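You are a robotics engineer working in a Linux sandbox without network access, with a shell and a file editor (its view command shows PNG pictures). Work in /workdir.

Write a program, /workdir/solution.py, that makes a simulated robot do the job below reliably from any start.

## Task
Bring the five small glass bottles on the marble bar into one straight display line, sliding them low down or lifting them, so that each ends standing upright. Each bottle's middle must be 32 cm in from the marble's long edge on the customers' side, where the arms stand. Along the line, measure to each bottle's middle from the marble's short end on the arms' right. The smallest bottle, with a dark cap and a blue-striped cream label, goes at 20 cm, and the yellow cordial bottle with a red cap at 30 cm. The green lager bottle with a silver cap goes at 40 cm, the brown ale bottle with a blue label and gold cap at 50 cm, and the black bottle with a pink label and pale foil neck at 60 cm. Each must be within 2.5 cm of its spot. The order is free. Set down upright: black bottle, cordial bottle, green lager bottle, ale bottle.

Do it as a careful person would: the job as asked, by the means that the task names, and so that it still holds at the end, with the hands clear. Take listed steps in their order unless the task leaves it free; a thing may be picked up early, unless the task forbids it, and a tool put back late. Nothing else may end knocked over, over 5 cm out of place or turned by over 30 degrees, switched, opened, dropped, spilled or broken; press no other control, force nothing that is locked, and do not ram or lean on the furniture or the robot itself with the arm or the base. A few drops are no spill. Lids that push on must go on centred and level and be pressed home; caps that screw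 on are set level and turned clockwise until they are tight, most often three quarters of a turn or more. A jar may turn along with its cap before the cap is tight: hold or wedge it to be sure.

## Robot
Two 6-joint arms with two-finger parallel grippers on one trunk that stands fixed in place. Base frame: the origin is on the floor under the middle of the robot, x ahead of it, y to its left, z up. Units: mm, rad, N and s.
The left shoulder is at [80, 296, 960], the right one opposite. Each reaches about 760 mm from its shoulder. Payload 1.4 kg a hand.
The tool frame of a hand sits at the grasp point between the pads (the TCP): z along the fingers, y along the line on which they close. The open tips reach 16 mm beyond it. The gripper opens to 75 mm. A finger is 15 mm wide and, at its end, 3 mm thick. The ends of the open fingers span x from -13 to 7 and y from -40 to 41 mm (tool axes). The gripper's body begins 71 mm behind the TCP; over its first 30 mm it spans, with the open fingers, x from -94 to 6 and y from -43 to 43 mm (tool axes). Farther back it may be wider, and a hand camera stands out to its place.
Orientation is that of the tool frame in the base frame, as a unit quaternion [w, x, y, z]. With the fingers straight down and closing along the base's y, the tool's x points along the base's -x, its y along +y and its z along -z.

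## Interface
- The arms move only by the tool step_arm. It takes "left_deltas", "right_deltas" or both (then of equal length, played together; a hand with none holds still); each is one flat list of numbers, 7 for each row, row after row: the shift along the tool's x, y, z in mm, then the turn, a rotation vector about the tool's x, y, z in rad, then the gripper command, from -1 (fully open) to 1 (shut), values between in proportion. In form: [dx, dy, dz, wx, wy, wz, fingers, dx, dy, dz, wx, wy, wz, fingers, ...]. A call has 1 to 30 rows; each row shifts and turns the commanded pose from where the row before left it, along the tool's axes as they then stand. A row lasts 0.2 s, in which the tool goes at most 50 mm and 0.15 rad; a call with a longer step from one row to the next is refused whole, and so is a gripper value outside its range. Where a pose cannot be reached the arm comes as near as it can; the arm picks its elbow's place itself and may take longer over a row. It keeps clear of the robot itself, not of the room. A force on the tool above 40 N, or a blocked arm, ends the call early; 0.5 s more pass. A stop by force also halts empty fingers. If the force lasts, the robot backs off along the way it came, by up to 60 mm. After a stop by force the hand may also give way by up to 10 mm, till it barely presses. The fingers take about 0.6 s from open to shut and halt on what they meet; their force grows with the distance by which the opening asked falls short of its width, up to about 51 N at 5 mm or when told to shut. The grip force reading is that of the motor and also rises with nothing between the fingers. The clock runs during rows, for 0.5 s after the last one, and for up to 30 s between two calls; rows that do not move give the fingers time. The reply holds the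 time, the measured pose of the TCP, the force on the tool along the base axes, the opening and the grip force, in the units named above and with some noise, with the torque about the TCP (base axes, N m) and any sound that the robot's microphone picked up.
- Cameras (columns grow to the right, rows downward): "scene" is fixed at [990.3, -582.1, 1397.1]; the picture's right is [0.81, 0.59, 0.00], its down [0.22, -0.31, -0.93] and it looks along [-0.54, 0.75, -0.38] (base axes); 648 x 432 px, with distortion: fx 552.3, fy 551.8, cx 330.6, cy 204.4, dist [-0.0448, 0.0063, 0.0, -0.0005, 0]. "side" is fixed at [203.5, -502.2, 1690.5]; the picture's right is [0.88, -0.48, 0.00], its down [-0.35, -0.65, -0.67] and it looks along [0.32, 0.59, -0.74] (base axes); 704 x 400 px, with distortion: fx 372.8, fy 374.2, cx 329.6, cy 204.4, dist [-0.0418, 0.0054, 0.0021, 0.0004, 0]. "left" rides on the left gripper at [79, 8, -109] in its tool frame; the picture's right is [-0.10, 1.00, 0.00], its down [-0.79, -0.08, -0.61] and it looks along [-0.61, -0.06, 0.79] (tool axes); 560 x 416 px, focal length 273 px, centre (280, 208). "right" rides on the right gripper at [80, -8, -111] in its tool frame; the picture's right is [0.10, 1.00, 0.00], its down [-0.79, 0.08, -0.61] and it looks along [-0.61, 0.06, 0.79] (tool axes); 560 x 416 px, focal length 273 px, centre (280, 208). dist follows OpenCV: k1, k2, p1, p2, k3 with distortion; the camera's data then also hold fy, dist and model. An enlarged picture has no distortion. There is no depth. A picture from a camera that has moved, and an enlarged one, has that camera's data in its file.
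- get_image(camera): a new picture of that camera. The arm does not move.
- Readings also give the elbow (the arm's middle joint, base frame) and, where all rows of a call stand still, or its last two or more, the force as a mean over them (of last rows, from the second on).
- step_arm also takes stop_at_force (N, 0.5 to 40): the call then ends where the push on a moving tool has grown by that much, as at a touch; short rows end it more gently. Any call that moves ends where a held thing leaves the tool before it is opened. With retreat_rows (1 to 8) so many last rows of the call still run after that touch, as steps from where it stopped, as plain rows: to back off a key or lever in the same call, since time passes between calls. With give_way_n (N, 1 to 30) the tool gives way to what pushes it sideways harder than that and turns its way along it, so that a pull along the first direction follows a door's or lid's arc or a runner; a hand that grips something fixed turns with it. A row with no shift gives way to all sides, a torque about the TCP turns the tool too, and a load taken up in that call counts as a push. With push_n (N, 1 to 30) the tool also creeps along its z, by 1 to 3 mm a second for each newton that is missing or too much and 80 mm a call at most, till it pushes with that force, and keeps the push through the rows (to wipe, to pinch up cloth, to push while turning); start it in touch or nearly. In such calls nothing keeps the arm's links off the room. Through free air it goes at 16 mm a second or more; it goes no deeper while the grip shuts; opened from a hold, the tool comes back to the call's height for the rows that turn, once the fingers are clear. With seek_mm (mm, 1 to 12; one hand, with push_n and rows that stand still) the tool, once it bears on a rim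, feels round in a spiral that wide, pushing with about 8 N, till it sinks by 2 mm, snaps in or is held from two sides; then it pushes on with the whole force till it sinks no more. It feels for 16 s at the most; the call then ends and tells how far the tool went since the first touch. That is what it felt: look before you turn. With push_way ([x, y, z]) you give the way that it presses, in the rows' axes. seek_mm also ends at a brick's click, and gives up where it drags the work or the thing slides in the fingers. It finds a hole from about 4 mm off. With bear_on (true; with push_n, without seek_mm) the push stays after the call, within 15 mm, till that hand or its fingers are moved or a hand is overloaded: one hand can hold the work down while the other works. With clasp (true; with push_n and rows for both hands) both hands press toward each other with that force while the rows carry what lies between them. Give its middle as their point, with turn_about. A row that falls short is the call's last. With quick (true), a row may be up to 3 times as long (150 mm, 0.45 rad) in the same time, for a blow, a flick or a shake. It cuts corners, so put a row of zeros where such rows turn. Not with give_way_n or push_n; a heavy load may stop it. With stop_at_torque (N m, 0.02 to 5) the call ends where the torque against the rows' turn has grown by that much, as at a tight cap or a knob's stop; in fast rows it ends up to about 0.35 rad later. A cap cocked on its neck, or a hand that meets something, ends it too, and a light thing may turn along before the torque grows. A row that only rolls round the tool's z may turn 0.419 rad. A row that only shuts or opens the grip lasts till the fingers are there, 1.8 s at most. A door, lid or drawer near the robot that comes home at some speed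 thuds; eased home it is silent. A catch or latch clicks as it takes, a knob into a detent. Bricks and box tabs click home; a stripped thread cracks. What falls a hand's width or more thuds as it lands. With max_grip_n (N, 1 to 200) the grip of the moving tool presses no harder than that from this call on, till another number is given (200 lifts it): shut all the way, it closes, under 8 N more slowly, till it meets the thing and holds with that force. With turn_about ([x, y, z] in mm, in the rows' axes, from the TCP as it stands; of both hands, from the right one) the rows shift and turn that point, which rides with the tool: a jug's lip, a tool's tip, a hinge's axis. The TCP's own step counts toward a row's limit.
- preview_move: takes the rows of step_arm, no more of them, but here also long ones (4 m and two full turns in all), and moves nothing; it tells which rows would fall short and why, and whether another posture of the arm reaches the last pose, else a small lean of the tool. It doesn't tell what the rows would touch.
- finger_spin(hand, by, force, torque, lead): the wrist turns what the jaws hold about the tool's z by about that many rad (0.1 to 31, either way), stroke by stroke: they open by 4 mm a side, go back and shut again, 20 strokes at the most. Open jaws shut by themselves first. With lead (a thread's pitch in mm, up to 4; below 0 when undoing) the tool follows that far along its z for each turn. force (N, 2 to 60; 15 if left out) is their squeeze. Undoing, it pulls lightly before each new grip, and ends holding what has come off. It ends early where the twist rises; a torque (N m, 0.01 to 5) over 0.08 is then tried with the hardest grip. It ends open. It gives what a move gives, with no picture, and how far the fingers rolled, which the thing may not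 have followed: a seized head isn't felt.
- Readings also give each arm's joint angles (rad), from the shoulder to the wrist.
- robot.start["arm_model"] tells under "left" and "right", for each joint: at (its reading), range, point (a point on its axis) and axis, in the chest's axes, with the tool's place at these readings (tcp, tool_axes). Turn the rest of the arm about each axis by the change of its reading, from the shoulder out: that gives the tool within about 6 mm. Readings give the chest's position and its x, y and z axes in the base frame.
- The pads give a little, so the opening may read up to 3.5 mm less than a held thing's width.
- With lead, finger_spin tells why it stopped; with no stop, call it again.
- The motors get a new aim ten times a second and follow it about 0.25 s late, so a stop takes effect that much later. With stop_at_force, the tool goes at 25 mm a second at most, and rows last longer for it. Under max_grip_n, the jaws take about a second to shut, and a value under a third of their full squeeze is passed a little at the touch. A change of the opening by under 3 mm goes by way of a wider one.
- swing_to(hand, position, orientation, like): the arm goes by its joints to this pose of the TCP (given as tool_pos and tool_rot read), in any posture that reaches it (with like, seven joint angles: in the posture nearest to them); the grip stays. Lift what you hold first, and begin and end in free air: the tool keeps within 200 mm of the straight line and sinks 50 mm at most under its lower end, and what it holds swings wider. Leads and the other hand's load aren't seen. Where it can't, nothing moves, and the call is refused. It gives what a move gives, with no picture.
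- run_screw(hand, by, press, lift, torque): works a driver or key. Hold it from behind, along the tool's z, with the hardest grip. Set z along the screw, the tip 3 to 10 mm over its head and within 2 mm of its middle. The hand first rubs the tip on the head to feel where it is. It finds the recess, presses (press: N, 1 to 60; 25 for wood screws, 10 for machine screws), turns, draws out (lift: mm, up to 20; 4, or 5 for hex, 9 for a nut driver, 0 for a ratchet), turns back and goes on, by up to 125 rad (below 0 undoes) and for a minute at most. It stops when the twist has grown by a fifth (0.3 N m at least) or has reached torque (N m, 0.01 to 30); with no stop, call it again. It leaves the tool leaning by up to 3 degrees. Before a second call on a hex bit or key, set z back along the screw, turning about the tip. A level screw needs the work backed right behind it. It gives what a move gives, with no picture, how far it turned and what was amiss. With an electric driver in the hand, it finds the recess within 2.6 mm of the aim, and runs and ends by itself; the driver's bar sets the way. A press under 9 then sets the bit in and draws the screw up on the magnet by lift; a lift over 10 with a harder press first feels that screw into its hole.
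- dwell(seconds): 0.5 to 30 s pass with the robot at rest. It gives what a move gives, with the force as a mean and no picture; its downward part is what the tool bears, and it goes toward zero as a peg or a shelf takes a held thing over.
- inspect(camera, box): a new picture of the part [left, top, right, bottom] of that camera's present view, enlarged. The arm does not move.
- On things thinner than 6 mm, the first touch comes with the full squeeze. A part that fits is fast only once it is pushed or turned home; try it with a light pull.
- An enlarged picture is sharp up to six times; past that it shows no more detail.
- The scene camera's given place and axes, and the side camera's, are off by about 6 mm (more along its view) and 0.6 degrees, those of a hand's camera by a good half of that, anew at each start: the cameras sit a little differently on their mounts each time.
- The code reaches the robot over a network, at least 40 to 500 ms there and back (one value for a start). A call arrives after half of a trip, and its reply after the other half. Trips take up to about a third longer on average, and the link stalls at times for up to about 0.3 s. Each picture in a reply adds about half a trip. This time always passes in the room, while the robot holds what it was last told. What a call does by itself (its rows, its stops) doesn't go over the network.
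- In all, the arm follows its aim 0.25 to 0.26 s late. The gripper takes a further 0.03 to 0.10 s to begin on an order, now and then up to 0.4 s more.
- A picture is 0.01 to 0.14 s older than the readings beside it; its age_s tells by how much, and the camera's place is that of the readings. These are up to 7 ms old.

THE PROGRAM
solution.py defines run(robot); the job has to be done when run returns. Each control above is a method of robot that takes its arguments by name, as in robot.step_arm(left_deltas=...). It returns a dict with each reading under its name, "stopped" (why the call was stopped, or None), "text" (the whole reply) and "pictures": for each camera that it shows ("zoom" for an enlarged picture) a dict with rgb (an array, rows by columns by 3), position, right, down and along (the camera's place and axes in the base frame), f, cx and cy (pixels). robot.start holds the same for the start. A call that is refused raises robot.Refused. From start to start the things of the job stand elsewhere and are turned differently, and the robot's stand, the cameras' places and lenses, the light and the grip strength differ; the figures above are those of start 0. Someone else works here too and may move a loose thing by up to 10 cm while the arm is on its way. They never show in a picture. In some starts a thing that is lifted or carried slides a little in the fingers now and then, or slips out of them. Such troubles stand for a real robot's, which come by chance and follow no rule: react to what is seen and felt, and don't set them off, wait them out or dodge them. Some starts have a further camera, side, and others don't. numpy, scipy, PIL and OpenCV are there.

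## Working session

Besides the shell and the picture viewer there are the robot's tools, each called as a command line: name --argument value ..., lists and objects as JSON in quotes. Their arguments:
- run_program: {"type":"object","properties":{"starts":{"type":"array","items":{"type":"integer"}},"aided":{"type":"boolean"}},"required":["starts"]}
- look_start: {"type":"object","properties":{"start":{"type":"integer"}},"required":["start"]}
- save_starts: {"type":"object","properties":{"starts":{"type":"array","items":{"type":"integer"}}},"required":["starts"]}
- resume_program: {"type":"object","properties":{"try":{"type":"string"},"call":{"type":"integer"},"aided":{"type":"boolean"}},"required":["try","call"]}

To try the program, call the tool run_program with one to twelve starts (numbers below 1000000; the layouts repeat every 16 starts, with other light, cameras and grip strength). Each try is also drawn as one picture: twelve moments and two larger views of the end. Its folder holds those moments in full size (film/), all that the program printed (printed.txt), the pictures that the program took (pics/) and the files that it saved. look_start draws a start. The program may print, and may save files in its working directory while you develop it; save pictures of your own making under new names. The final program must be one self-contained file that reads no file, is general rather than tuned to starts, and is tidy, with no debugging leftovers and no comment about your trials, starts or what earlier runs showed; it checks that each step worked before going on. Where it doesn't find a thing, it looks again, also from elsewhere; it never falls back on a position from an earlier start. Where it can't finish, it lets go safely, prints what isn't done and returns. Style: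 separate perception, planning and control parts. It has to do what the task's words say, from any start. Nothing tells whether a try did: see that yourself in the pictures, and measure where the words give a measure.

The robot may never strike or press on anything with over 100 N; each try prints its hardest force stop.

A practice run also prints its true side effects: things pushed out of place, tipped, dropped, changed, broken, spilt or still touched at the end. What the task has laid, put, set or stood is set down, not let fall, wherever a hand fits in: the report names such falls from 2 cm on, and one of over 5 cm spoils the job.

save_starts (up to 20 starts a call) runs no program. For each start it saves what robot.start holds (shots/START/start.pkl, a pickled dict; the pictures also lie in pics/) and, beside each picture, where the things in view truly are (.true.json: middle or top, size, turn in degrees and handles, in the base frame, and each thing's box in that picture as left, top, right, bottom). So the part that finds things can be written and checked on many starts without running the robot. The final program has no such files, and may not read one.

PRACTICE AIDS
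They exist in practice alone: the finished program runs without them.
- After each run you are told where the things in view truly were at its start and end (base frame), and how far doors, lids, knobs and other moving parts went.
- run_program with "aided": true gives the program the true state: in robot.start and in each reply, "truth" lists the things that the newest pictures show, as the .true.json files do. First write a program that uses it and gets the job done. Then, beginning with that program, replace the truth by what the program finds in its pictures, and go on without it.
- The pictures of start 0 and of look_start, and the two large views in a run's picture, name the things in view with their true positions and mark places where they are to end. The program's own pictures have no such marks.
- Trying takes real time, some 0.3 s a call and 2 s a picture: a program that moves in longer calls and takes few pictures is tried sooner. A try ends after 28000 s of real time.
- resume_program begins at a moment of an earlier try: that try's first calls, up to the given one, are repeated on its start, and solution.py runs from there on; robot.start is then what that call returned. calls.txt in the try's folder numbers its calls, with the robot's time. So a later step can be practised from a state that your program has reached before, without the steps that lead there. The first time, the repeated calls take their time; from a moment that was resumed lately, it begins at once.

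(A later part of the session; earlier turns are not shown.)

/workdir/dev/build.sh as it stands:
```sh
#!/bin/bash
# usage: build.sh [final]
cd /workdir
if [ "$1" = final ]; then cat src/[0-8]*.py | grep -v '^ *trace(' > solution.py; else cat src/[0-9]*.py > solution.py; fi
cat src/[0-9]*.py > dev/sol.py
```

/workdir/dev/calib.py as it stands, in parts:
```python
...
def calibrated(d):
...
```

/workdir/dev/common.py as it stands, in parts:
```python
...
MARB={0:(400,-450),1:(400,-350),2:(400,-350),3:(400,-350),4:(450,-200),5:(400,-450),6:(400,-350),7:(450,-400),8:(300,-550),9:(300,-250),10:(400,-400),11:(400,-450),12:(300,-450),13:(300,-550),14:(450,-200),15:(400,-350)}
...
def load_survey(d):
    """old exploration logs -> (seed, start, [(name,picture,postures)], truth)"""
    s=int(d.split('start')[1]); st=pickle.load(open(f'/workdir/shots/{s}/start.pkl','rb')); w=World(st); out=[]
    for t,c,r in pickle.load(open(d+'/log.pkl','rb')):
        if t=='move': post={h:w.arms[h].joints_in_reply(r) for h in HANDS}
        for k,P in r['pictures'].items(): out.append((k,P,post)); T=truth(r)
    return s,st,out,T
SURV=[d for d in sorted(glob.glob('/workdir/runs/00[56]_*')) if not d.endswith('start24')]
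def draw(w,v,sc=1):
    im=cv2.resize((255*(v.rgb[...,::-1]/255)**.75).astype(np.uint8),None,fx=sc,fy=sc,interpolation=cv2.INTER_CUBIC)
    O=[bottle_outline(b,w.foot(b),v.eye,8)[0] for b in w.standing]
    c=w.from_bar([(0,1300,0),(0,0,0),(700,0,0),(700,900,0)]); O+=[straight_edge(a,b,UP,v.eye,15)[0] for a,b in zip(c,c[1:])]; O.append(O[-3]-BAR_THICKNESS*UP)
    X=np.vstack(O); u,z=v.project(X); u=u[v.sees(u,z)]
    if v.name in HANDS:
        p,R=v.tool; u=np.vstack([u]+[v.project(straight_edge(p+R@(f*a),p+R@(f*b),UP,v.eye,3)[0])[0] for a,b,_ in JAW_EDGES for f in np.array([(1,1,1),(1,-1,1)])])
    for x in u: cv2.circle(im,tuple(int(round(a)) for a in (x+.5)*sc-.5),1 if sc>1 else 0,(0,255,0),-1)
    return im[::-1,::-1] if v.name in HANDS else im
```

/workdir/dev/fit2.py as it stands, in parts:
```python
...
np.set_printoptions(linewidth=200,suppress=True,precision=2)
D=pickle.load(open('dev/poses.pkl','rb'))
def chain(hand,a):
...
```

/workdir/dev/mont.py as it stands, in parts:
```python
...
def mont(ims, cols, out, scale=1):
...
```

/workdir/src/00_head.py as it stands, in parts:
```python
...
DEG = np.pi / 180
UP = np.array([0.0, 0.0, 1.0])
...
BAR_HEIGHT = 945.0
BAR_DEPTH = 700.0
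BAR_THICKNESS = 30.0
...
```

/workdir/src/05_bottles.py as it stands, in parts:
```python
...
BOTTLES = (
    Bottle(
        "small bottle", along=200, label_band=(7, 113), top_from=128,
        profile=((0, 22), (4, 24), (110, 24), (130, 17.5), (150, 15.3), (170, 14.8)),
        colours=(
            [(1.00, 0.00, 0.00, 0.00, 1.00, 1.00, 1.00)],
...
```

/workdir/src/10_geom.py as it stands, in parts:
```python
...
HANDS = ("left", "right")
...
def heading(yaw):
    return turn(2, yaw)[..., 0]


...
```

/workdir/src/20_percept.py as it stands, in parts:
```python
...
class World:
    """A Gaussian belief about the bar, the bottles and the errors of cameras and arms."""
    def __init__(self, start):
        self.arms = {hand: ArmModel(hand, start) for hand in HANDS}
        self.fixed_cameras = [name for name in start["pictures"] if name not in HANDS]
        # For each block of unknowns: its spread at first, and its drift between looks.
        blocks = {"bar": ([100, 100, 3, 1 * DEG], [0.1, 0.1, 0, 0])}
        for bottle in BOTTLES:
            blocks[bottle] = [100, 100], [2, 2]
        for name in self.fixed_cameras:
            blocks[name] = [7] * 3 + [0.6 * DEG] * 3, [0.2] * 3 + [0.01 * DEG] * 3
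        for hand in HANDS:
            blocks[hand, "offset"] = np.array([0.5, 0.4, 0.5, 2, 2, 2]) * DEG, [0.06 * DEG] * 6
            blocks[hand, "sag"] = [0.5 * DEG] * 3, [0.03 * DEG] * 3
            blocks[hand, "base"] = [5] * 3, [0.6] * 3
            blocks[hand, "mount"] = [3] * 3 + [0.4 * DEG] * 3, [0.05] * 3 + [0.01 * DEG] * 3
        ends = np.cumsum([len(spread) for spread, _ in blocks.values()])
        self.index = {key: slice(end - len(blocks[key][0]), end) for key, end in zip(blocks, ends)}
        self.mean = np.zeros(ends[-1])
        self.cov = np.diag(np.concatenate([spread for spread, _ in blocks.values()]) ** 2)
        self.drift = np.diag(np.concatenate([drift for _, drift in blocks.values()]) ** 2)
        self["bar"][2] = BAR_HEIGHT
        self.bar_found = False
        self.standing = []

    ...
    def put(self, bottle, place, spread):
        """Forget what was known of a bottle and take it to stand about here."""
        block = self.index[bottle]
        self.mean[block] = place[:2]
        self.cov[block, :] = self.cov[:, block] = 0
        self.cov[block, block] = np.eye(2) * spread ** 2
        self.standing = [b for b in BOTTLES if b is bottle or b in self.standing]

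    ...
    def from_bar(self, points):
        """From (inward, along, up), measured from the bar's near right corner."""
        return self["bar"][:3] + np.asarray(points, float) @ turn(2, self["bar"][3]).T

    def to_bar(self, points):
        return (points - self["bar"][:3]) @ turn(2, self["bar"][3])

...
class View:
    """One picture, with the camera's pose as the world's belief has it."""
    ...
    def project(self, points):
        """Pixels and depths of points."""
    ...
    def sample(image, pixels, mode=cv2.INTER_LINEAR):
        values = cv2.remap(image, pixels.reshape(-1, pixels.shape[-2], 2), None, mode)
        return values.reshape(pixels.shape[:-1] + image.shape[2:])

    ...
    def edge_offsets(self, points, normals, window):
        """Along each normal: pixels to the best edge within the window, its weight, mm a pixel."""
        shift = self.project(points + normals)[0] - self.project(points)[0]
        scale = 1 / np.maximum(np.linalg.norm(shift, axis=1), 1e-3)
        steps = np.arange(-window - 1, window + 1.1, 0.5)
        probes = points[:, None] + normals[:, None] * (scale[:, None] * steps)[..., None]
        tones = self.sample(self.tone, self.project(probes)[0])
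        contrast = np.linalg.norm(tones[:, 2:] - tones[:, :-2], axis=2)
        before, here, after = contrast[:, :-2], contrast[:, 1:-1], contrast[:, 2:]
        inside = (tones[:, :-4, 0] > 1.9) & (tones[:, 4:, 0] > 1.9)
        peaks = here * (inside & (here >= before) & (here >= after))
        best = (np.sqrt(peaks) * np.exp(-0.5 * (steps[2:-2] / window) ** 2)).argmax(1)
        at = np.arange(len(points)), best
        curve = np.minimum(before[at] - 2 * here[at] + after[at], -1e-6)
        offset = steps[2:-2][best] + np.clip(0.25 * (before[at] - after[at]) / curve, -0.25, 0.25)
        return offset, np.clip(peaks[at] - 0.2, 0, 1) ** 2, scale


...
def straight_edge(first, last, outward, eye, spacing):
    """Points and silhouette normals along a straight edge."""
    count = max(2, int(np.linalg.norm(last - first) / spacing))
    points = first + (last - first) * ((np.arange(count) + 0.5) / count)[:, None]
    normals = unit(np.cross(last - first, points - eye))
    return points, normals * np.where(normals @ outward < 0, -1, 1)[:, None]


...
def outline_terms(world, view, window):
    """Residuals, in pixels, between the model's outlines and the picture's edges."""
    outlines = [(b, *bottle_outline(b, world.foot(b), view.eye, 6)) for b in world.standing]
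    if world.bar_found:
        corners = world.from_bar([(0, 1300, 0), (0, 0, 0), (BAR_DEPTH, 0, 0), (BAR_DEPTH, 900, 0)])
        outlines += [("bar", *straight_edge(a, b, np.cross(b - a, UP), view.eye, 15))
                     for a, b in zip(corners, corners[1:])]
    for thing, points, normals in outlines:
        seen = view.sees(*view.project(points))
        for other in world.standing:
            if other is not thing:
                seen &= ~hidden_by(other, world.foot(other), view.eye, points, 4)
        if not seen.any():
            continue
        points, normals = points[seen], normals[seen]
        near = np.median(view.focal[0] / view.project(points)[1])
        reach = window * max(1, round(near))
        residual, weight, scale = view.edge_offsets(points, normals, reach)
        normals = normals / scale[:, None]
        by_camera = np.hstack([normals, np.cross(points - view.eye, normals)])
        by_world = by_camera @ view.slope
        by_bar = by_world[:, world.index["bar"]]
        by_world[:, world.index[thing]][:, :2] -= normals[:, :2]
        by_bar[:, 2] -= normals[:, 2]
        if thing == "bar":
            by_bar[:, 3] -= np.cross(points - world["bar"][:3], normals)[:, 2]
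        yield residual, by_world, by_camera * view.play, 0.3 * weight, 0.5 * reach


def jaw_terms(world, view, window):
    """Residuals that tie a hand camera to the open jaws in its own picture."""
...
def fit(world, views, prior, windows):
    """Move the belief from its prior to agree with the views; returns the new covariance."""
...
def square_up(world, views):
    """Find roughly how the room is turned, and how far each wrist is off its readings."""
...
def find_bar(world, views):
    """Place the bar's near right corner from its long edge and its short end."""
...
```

```bash
cd /workdir; time python3 dev/calib.py
```

```text
20 0.0 [-2.    8.63 -2.    7.22] [-7.77  0.96  0.11  0.43] [2.3  1.37] [0.19 0.59] [ 2.26 -1.65 -3.47] [-1.07  3.94  6.46]
21 0.0 [-10.     8.32   2.     8.16] [-27.03  14.61   3.72  -0.63] [2.22 5.24] [0.92 2.15] [ 4.97  0.97 -1.97] [-2.6   2.53  1.93]
22 -0.5 [-8.    8.44  0.   10.35] [-18.55   3.5    0.83   0.08] [2.93 1.83] [0.84 1.22] [-0.01  3.97 -5.05] [ 2.18 -1.75 -2.27]
23 0.0 [ 0.   10.95  0.   10.54] [-14.4    4.85   2.57  -0.14] [ 1.15 -0.54] [2.4  3.68] [-0.26  2.81 -4.42] [-2.74 -0.88 -0.53]
25 0.0 [-2.    3.25  0.    8.8 ] [-9.56  4.07 -0.03  0.02] [1.96 1.63] [0.35 0.62] [1.09 0.5  1.25] [-1.07  3.04  2.03]
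26 0.0 [4.   6.12 4.   8.01] [-10.69  11.71   2.74  -0.03] [ 1.37 -2.47] [0.42 1.1 ] [-0.2  -1.51  0.27] [ 3.57 -0.15 -1.62]
27 0.0 [2.   8.61 0.   9.27] [-10.72  10.85   2.82  -0.18] [0.57 2.59] [3.11 2.9 ] [ 2.22  0.76 -1.63] [ 4.41 -0.85 -5.15]
28 0.0 [8.   3.29 0.   5.87] [-5.7  16.74  3.74 -0.35] [2.02 2.47] [0.61 1.66] [ 0.82  0.04 -0.71] [ 3.21 -2.95 -0.3 ]
29 0.0 [-2.    4.12  0.    3.96] [-9.5  18.11  2.18  0.12] [2.11 5.89] [1.47 3.61] [ 4.9  -1.23 -5.43] [ 3.41 -0.48 -1.47]
30 0.0 [-2.    8.45  0.   11.21] [-11.61  10.17   0.98   0.4 ] [3.11 1.4 ] [1.42 2.68] [ 0.82 -0.63  2.49] [-0.01  0.29 -3.71]
31 0.5 [-4.    9.09  2.   10.99] [-12.91  11.9    2.09   0.17] [1.51 0.27] [1.18 1.52] [ 1.28 -3.44 -2.19] [-0.51  0.65 -1.68]
32 0.5 [2.   7.1  0.   8.67] [-10.93  15.57   3.79   0.19] [2.9  5.13] [1.4 1.8] [ 0.25 -0.45 -3.95] [-1.29 -1.27  2.42]
33 0.5 [2.   5.42 2.   9.87] [-21.13  22.33   7.77  -0.39] [ 1.99 -5.04] [0.99 1.4 ] [-0.07  1.75 -1.25] [-0.4  -3.21  4.6 ]
35 0.0 [-2.    7.33 -2.    8.58] [-18.26  16.56   5.94  -0.23] [ 1.48 -0.42] [0.71 4.22] [ 0.91 -2.02  3.26] [1.06 0.54 0.9 ]
36 0.0 [ 0.    8.13 -4.   10.19] [-13.37  -3.62   1.31   0.28] [0.65 8.1 ] [1.4  0.45] [-0.36 -1.28  1.03] [ 1.41  2.85 -2.37]
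38 -0.5 [-6.    7.38  0.   11.08] [-25.11  13.3    7.56   0.19] [-0.61 -0.45] [0.7  3.99] [ 1.83 -0.32 -2.09] [ 2.94  3.25 -0.53]
39 0.0 [-2.    8.51 -8.    9.25] [-20.19  14.6    4.34  -0.14] [1.52 1.4 ] [1.09 2.78] [-2.47  1.94  2.71] [-3.71  5.05  3.55]
40 0.0 [-4.    3.5  -4.    6.15] [-16.25  25.75   6.96  -0.05] [3.58 5.51] [2.58 4.06] [ 1.9  -4.15 -4.24] [-0.11 -2.02  1.55]
41 0.0 [-4.    2.71  4.    9.69] [-20.31   7.53   5.6   -0.21] [2.7  3.65] [2.9  1.05] [-1.67  1.53  2.27] [-1.23  0.3   2.61]
43 0.0 [ 4.    6.99 -2.    7.87] [-15.02  19.7    5.31  -0.32] [0.55 1.46] [0.91 1.19] [ 1.95  1.13 -1.44] [-4.2   0.39  1.71]
44 0.0 [10.    2.37 -2.    7.13] [-6.58  7.6   5.67 -0.29] [0.7  9.01] [2.37 3.12] [ 0.72  0.05 -2.39] [ 5.11 -1.76  2.45]
45 0.0 [-2.   2.3  0.   5.7] [-16.31  38.     8.92   0.33] [ 4.27 -0.23] [3.54 4.46] [-3.29  1.81  1.74] [ 2.56 -2.62  0.9 ]
46 -0.5 [ 0.    7.52  2.   13.94] [-22.73   2.11   5.73  -0.16] [5.88 6.47] [3.05 1.45] [ 3.09 -2.24 -3.76] [-1.49  2.66  2.28]
[ 1.   0.9  1.1  1.1  1.   0.9  0.7  0.5  0.4  0.1  0.3  0.3  0.4  0.5  0.4  0.1  0.1 -0.2  0.4  0.6  0.7  0.8  0.9  1.1  1.4  1.4  1.6  1.6  1.6  1.  -0.2 -0.   0.2  0.1  0.3  0.5  0.6  0.8  0.9
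  1.1  1.3  1.2  0.3  0.6  0.9  1.   1.5  1.7  0.9  0.9  1.1  1.4  1.6  1.8  1.   0.5  0.4  0.1 -0.4 -0.5 -1.  -0.7 -0.4 -0.5 -0.6 -0.3  1.1  0.8  0.5  0.2 -0.1 -0.5 -0.8 -1.3 -1.8 -2.1 -2.6 -2.8]
[ 0.4  0.4  0.5  0.5  0.6  0.6  0.5 -0.  -0.1  0.7  0.6  0.9  0.8  0.6  0.8  0.5  0.3  0.2  0.   0.2  0.5  0.5  0.4  0.6  0.9  1.1  1.1  1.3  1.6  1.7  0.1  0.2  0.4  0.5  0.6  0.7  0.9  1.   1.1
  1.2  1.3  0.9  0.4  0.7  1.   1.3  1.6  1.9  0.3  0.6  0.9  1.1  1.5  1.7  1.2  1.1  0.8  0.5  0.3 -0.1 -0.3 -0.8 -1.2 -1.4 -1.8 -2.1  1.2  0.6  0.3  0.2 -0.1 -0.7 -0.6 -0.6 -1.  -1.2 -1.7 -1.2]
real	0m47.818s
user	0m46.545s
sys	0m0.987s
```

View /workdir/dev/m1.png

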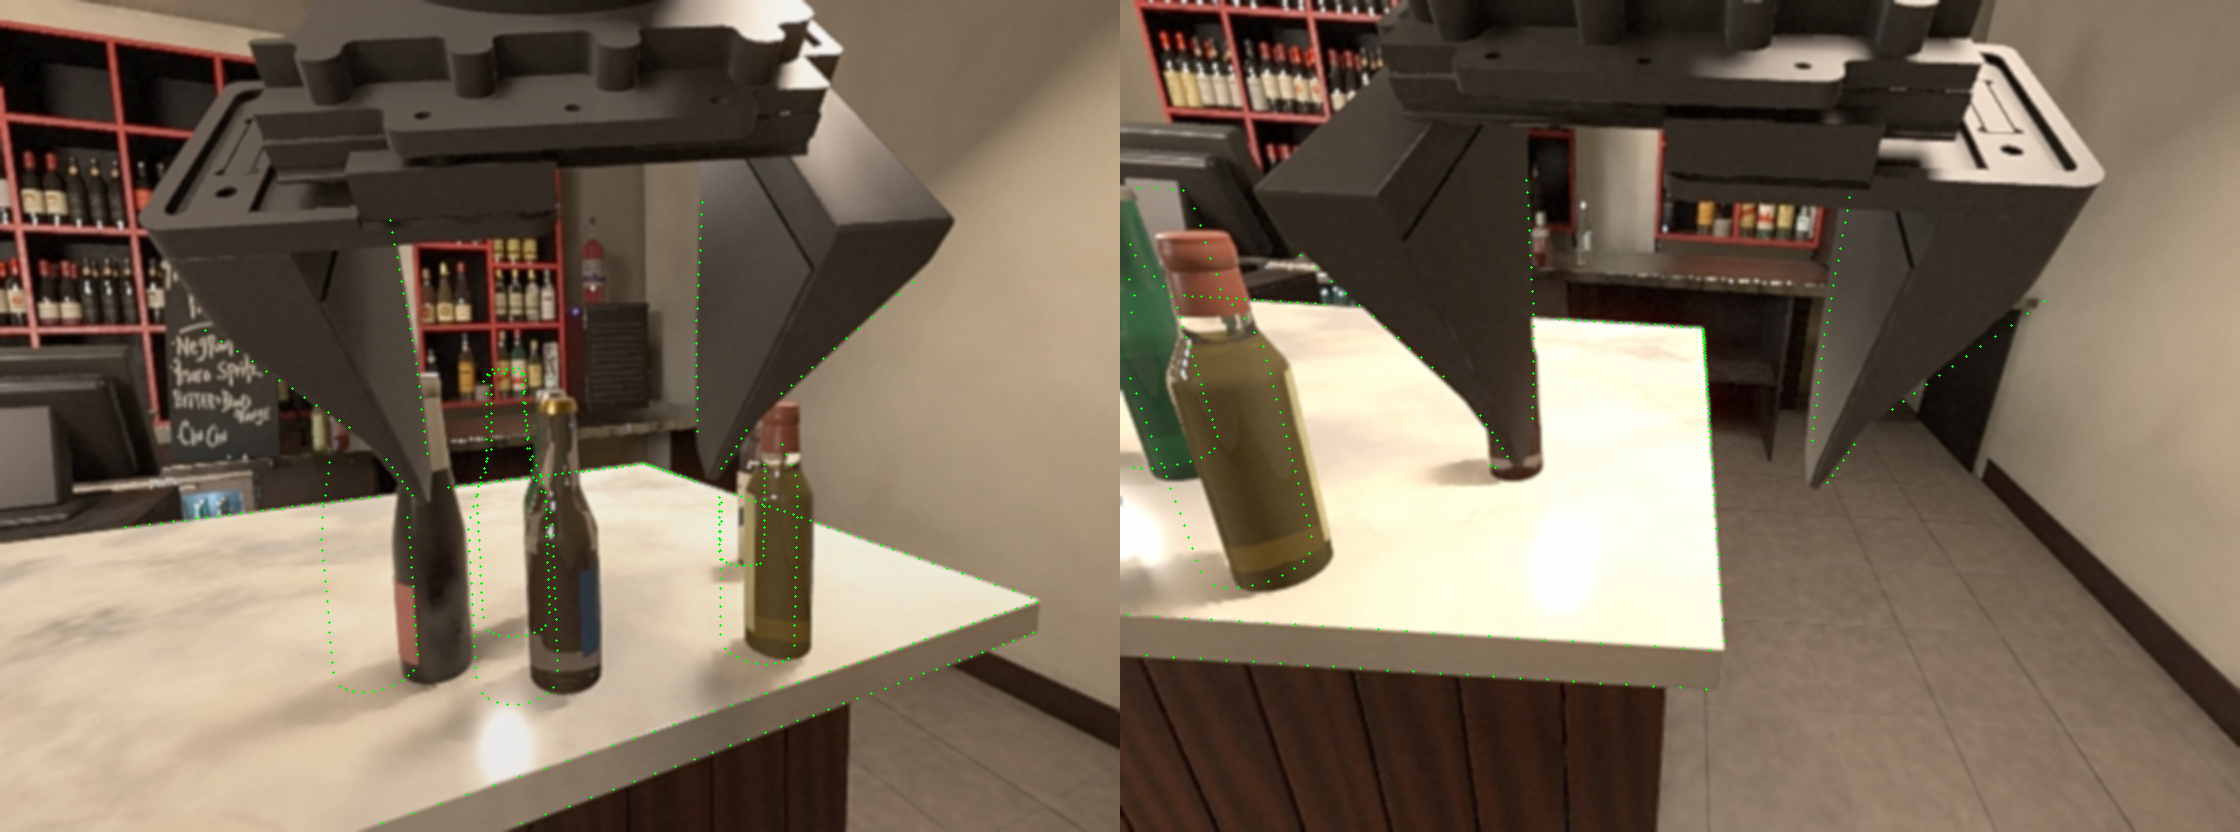

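```bash
cd /workdir; cat > dev/t1.py <<'E'
from calib import *
for D in (720,730,740,750):
    sol.BAR_DEPTH=D; print(D)
    for d in SURV[11:15]: calibrated(d)
E
python3 dev/t1.py
```

```text
720
32 0.5 [2.   7.1  0.   8.67] [-12.66  22.1    5.58   0.18] [ 1.1  -7.26] [1.63 2.72] [ 0.96 -0.78 -3.65] [-1.28 -1.14  2.38]
33 0.5 [2.   5.42 2.   9.91] [-11.72  17.12   5.13  -0.15] [-2.04 -5.66] [0.64 1.92] [ 0.37  1.8  -3.99] [ 0.24 -3.61  3.59]
35 0.0 [-2.    7.33 -2.    8.63] [-11.58  14.3    2.17   0.03] [ 0.47 -3.7 ] [0.55 0.94] [ 1.4  -2.7   2.99] [ 2.4  -0.16 -3.11]
36 0.0 [ 0.    8.13 -4.   10.11] [-9.19 -1.37 -1.37  0.33] [1.74 1.85] [0.38 0.31] [-0.59 -1.65 -0.9 ] [ 1.34  2.69 -2.68]
730
32 0.5 [2.   7.1  0.   8.66] [-9.19 20.16  4.35  0.28] [ 0.41 -7.64] [1.78 2.79] [ 1.36 -0.91 -4.26] [-0.95 -1.01  1.93]
33 0.5 [2.   5.42 2.   9.94] [-8.86 14.11  4.05 -0.13] [-2.39 -2.78] [1.34 2.59] [ 0.16  1.99 -3.42] [-0.22 -3.31  3.64]
35 0.0 [-2.    7.33 -2.    8.65] [-9.21  6.96  0.49  0.06] [1.   0.99] [0.6  1.14] [ 1.51 -2.76  1.63] [ 2.91 -1.04 -5.78]
36 0.0 [ 0.    8.13 -4.   10.08] [-8.08 -1.45 -2.23  0.2 ] [2.19 2.12] [0.3  0.67] [-0.56 -1.51 -0.83] [ 1.29  2.85 -2.58]
740
32 0.5 [2.   7.1  0.   8.66] [-3.39 14.29  2.97  0.56] [ 0.35 -4.61] [3.64 3.07] [ 1.42 -0.88 -4.22] [-1.46 -1.02  0.91]
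33 0.5 [2.   5.42 2.   9.96] [-6.95 10.4   2.91 -0.02] [ 0.73 -1.61] [1.61 0.87] [-0.07  1.98 -3.32] [ 0.52 -3.71  1.77]
35 0.0 [-2.    7.33 -2.    8.68] [-9.69  5.63  2.59  0.03] [1.18 0.97] [1.31 1.25] [ 1.06 -2.44  2.64] [ 3.05 -1.02 -6.07]
36 0.0 [ 0.    8.13 -4.   10.06] [ -8.59 -10.34   0.7   -0.02] [1.2  4.23] [0.84 0.55] [-0.31 -1.53 -0.56] [ 0.95  2.78 -2.67]
750
32 0.5 [2.   7.1  0.   8.65] [-1.87  6.73 -0.27  0.35] [2.3  0.14] [2.29 2.11] [ 0.91 -0.56 -4.6 ] [-1.56 -0.98  0.09]
33 0.5 [2.   5.42 2.   9.98] [-2.24  1.47  0.38 -0.02] [ 1.48 -0.21] [0.49 0.33] [-0.18  2.02 -4.74] [ 0.54 -4.    0.91]
35 0.0 [-2.    7.33 -2.    8.72] [-9.62 -0.94  0.38  0.05] [2.6 5.1] [2.67 8.36] [ 1.06 -2.41  1.16] [ 3.22 -1.11 -5.93]
36 0.0 [ 0.    8.13 -4.   10.05] [-7.33 -6.86  0.38  0.  ] [1.42 1.98] [0.8  0.53] [-0.08 -1.5  -0.21] [ 1.01  2.76 -2.48]
```

```bash
cd /workdir; python3 - <<'E'
import re
s=open('src/20_percept.py').read()
s=s.replace('''        blocks = {"bar": ([100, 100, 3, 1 * DEG], [0.1, 0.1, 0, 0])}''','''        blocks = {"bar": ([100, 100, 3, 1 * DEG], [0.1, 0.1, 0, 0]), "depth": ([20], [0])}''')
s=s.replace('''        self["bar"][2] = BAR_HEIGHT
''','''        self["bar"][2], self["depth"][0] = BAR_HEIGHT, BAR_DEPTH
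''')
s=s.replace('''        corners = world.from_bar([(0, 1300, 0), (0, 0, 0), (BAR_DEPTH, 0, 0), (BAR_DEPTH, 900, 0)])
''','''        depth = world["depth"][0]
        corners = world.from_bar([(0, 1300, 0), (0, 0, 0), (depth, 0, 0), (depth, 900, 0)])
''')
s=s.replace('''            by_bar[:, 3] -= np.cross(points - world["bar"][:3], normals)[:, 2]
''','''            by_bar[:, 3] -= np.cross(points - world["bar"][:3], normals)[:, 2]
            far = world.to_bar(points)[:, 0] > depth - 1
            by_world[:, world.index["depth"].start] -= far * (normals @ heading(world["bar"][3]))
''')
open('src/20_percept.py','w').write(s)
s=open('dev/common.py').read()
s=s.replace("(700,0,0),(700,900,0)","(w['depth'][0],0,0),(w['depth'][0],900,0)")
open('dev/common.py','w').write(s)
s=open('src/00_head.py').read()
s=s.replace("BAR_DEPTH = 700.0","BAR_DEPTH = 750.0")
open('src/00_head.py','w').write(s)
E
dev/build.sh; cat > dev/t1.py <<'E'
from common import *
for d in SURV[11:20]:
    s,st,pics,T=load_survey(d); w=World(st); V=[View(w,*p) for p in pics]; prior=w.mean.copy()
    square_up(w,V); fit(w,V,prior,(12,8,5,3))
    for b in BOTTLES: w.put(b,T[b],.4); prior[w.index[b]]=w[b]
    fit(w,V,prior,(6,5,4,3,3,2,2)); find_bar(w,V); prior[:2]=w['bar'][:2];c=fit(w,V,prior,(6,5,4,3,3,2,2))
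    print(s,(w['bar']-[*MARB[s%16],945,0])/[1,1,1,DEG],w['depth'],w['left','base'],w['right','base'],w['left','sag']/DEG,w['right','sag']/DEG,np.std([v.wobble for v in V],0))
    if s==33: mont([draw(w,V[i],2) for i in (0,8)],2,'dev/m1.png')
E
python3 dev/t1.py
```

```text
32 [-1.69 -2.62 -0.35  0.1 ] [778.66] [-8.78 -2.39  0.2 ] [-0.19 -1.18  0.5 ] [ 0.18  0.1  -0.02] [ 0.16  0.13 -0.02] [0.21 0.34 0.29 0.46 0.21 0.43]
33 [-2.26 -1.09  0.54 -0.01] [775.29] [-13.75   2.84   0.29] [ 7.34 -1.43 -1.63] [ 0.21 -0.12  0.  ] [0.18 0.11 0.07] [0.27 0.42 0.32 0.33 0.38 0.47]
35 [-2.65 -1.19 -0.41 -0.04] [777.81] [ 6.18  3.13 -3.22] [-0.18  0.21 -0.81] [0.07 0.1  0.05] [0.1  0.05 0.01] [0.18 0.48 0.22 0.39 0.24 0.62]
36 [-2.52 -1.21 -0.65  0.05] [779.16] [-2.21 -0.31 -0.71] [-0.99 -3.73 -1.13] [ 0.07 -0.01  0.03] [-0.02  0.2   0.06] [0.16 0.38 0.47 0.74 0.38 0.45]
38 [-2.69 -0.98 -0.59 -0.05] [778.07] [ 3.98 -2.77 -1.42] [12.37 -1.38 -2.95] [0.05 0.18 0.04] [0.09 0.18 0.06] [0.21 0.51 0.36 0.58 0.18 0.61]
39 [-2.43 -0.85 -0.66  0.  ] [775.66] [-3.28  2.13 -1.56] [-5.93  2.11  0.91] [0.04 0.06 0.02] [ 0.12  0.16 -0.02] [0.25 0.24 0.29 0.44 0.24 0.32]
40 [-0.78 -0.84 -0.37  0.11] [774.78] [ 1.89 -2.04  0.86] [ 8.9  -0.34 -2.24] [0.02 0.02 0.04] [0.23 0.1  0.07] [0.27 0.32 0.28 0.39 0.3  0.73]
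41 [-1.49 -0.96  0.2   0.03] [776.65] [ 4.48  0.33 -1.33] [ 2.9  -1.56 -0.91] [ 0.17  0.1  -0.  ] [0.07 0.16 0.02] [0.3  0.37 0.44 0.46 0.23 0.47]
43 [-3.39 -1.03 -0.53 -0.13] [776.5] [-2.64 -0.21 -0.52] [-9.16  4.7   0.99] [0.06 0.02 0.03] [ 0.32  0.13 -0.05] [0.17 0.25 0.23 0.34 0.36 0.42]
```

View /workdir/dev/m1.png

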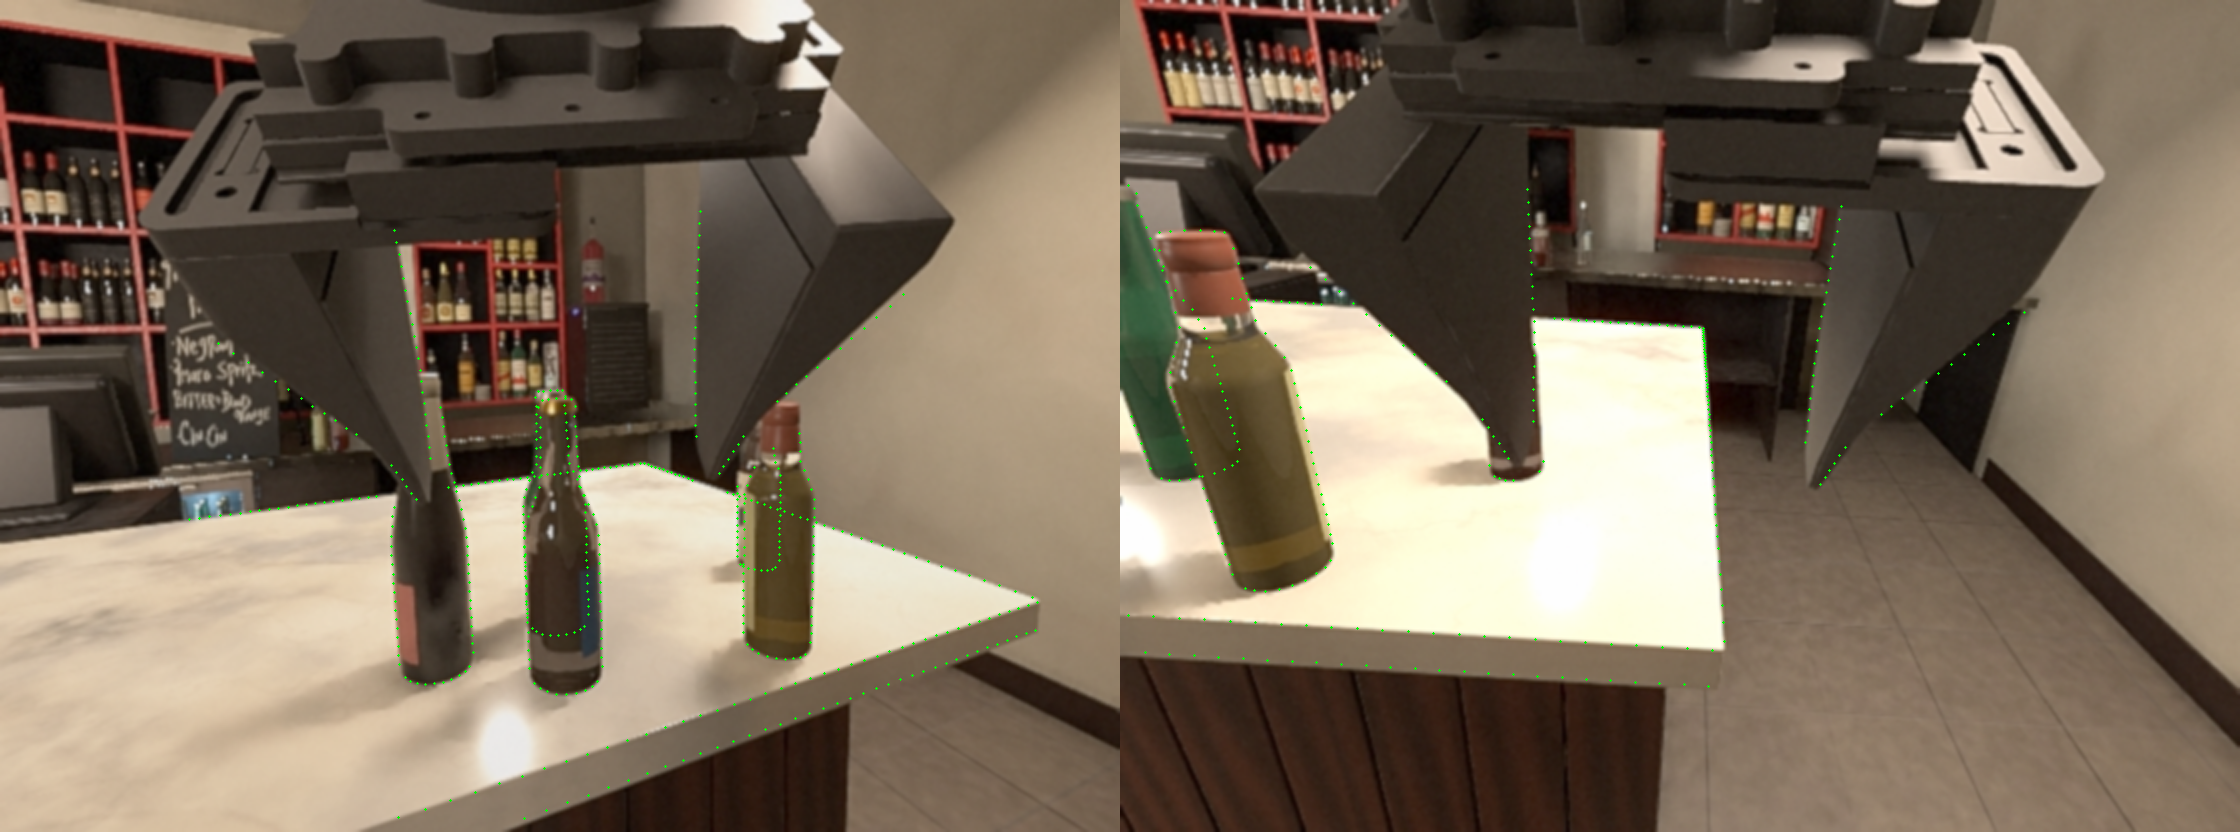

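```bash
cd /workdir; python3 - <<'E'
s=open('src/20_percept.py').read()
s=s.replace('''        tones = self.sample(self.tone, self.project(probes)[0])
        contrast = np.linalg.norm(tones[:, 2:] - tones[:, :-2], axis=2)
''','''        colours = self.sample(self.rgb, self.project(probes)[0])
        contrast = np.linalg.norm(colours[:, 2:] - colours[:, :-2], axis=2)
        contrast /= 2 * np.sqrt(colours.mean((1, 2)) + 8)[:, None]
''').replace('''        inside = (tones[:, :-4, 0] > 1.9) & (tones[:, 4:, 0] > 1.9)
        peaks = here * (inside & (here >= before) & (here >= after))
''','''        peaks = here * ((here >= before) & (here >= after))
''').replace('''        values = cv2.remap(image, pixels.reshape(-1, pixels.shape[-2], 2), None, mode)
''','''        values = cv2.remap(image, pixels.reshape(-1, pixels.shape[-2], 2), None, mode,
                           borderMode=cv2.BORDER_REPLICATE)
''').replace('"depth": ([20], [0])','"depth": ([10], [0])')
open('src/20_percept.py','w').write(s)
s=open('src/00_head.py').read()
s=s.replace("BAR_DEPTH = 750.0","BAR_DEPTH = 770.0")
open('src/00_head.py','w').write(s)
E
dev/build.sh; cat > dev/t1.py <<'E'
from common import *
def cal(d):
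    s,st,pics,T=load_survey(d); w=World(st); V=[View(w,*p) for p in pics]; prior=w.mean.copy()
    square_up(w,V); fit(w,V,prior,(12,8,5,3))
    for b in BOTTLES: w.put(b,T[b],.4); prior[w.index[b]]=w[b]
    find_bar(w,V); prior[:2]=w['bar'][:2];c=fit(w,V,prior,(8,6,5,4,3,3,2,2))
    return s,w,V,prior
inner=np.array([(-6,37.5,12),(-15,37.5,1.5),(-24,37.5,-9),(-35,38.5,-21),(-45,39.7,-33)]); outer=np.array([(6,40.3,12),(6,42,0),(6,44,-12),(6,49,-24),(6,55,-36),(6,61,-48)])
for it in range(3):
    sol.JAW_EDGES=[(a,b,sd) for P,sd in((inner,-1),(outer,1)) for a,b in zip(P,P[1:])]; R=[]; out=[]; E=[]
    for d in SURV:
        s,w,V,prior=cal(d); E.append([*(w['bar']-[*MARB[s%16],945,0])/[1,1,1,DEG],*w['depth'],*w['left','mount'][:3],*w['right','mount'][:3]])
        for v in V:
            if v.name in HANDS:
                for r,J,_,wt,_ in jaw_terms(w,v,4):
                    m=w.index[v.name,'mount']; R.append((np.where(wt>.015,r/J[:,m.start+1],np.nan),-(J@w.mean)/J[:,m.start+1]))
                    cv=dict(c=v.eye,R=v.axes); out.append(dict(s=s,h=v.name,a=v.postures[v.name],C0=dict(c=v.given[0],R=v.given[1]),C=cv,q=1,sd=np.ones(3)*.4,mount=w[v.name,'mount'].copy(),off=w[v.name,'offset']/DEG,base=w[v.name,'base'].copy()))
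    dy=np.nanmedian([a for a,b in R],0)+np.mean([b for a,b in R],0)
    pts=np.vstack([np.c_[(p:=straight_edge(f*a,f*b,UP,np.array([80,0,-110]),3)[0]),np.full(len(p),sd)] for a,b,sd in sol.JAW_EDGES for f in np.array([(1,1,1),(1,-1,1)])])
    y=abs(pts[:,1]+dy)
    for P,sd in((inner,-1),(outer,1)):
        k=pts[:,3]==sd; A=np.array([np.interp(-pts[k,2],-P[:,2],e) for e in np.eye(len(P))]).T; P[:,1]=np.linalg.lstsq(A,y[k])[0]; print(P[:,1],(y[k]-A@P[:,1]).std())
    print(np.mean(E,0),np.std(E,0))
pickle.dump(out,open('dev/poses.pkl','wb'))
for h in HANDS:
    X=np.array([o['off'] for o in out if o['h']==h]);Y=np.array([o['base'] for o in out if o['h']==h]); B=np.linalg.lstsq(X,Y)[0]; print(B.T,(Y-X@B).std(0),X.std(0),X.mean(0),abs(X).max(0))
E
python3 dev/t1.py
```

```text
[37.12 36.89 37.3  38.15 38.81] 0.04028897931907249
[40.72 42.78 45.16 50.32 55.54 60.69] 0.0988017550308242
[ -1.42  -0.32   0.3    0.02 774.39   0.89  -0.18  -2.45   0.33   0.13  -0.94] [0.56 0.64 0.41 0.06 0.97 1.94 2.01 2.42 2.48 2.16 3.15]
[37.   36.81 37.3  38.01 38.6 ] 0.028020511665628023
[40.85 42.95 45.24 50.35 55.44 60.49] 0.0559902239840435
[ -1.41  -0.28  -0.08   0.02 774.27   1.26  -0.22  -1.09   0.62   0.2    0.35] [0.55 0.65 0.4  0.06 0.94 1.91 2.03 2.31 2.33 2.15 3.08]
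[36.98 36.81 37.28 37.98 38.57] 0.033570907059621055
[40.87 42.98 45.26 50.36 55.42 60.49] 0.05867717761994552
[ -1.4   -0.28  -0.09   0.02 774.25   1.24  -0.22  -1.04   0.58   0.21   0.39] [0.55 0.65 0.4  0.06 0.94 1.88 2.03 2.23 2.27 2.14 3.02]
[[  1.2    8.   -10.83   4.03   0.55  -0.49]
 [ -4.82   2.14  -1.81   0.08   2.06  -0.62]
 [  2.69   7.11  -5.7   -0.13  -0.6    0.19]] [1.9  0.68 0.7 ] [0.3  0.15 0.15 1.75 1.46 2.1 ] [-0.05  0.02  0.06  0.36 -0.24  0.69] [0.75 0.29 0.36 2.65 3.18 4.6 ]
[[-3.89  5.37 -3.46  3.9   0.08 -0.4 ]
 [-6.12  0.03  1.72 -0.41  2.46 -0.38]
 [ 0.4   9.35 -3.77 -0.32  0.16  0.08]] [1.71 0.76 0.76] [0.36 0.11 0.18 2.   1.49 1.32] [ 0.17 -0.    0.09  0.57  0.35  0.59] [0.75 0.27 0.41 4.06 3.08 3.91]
```

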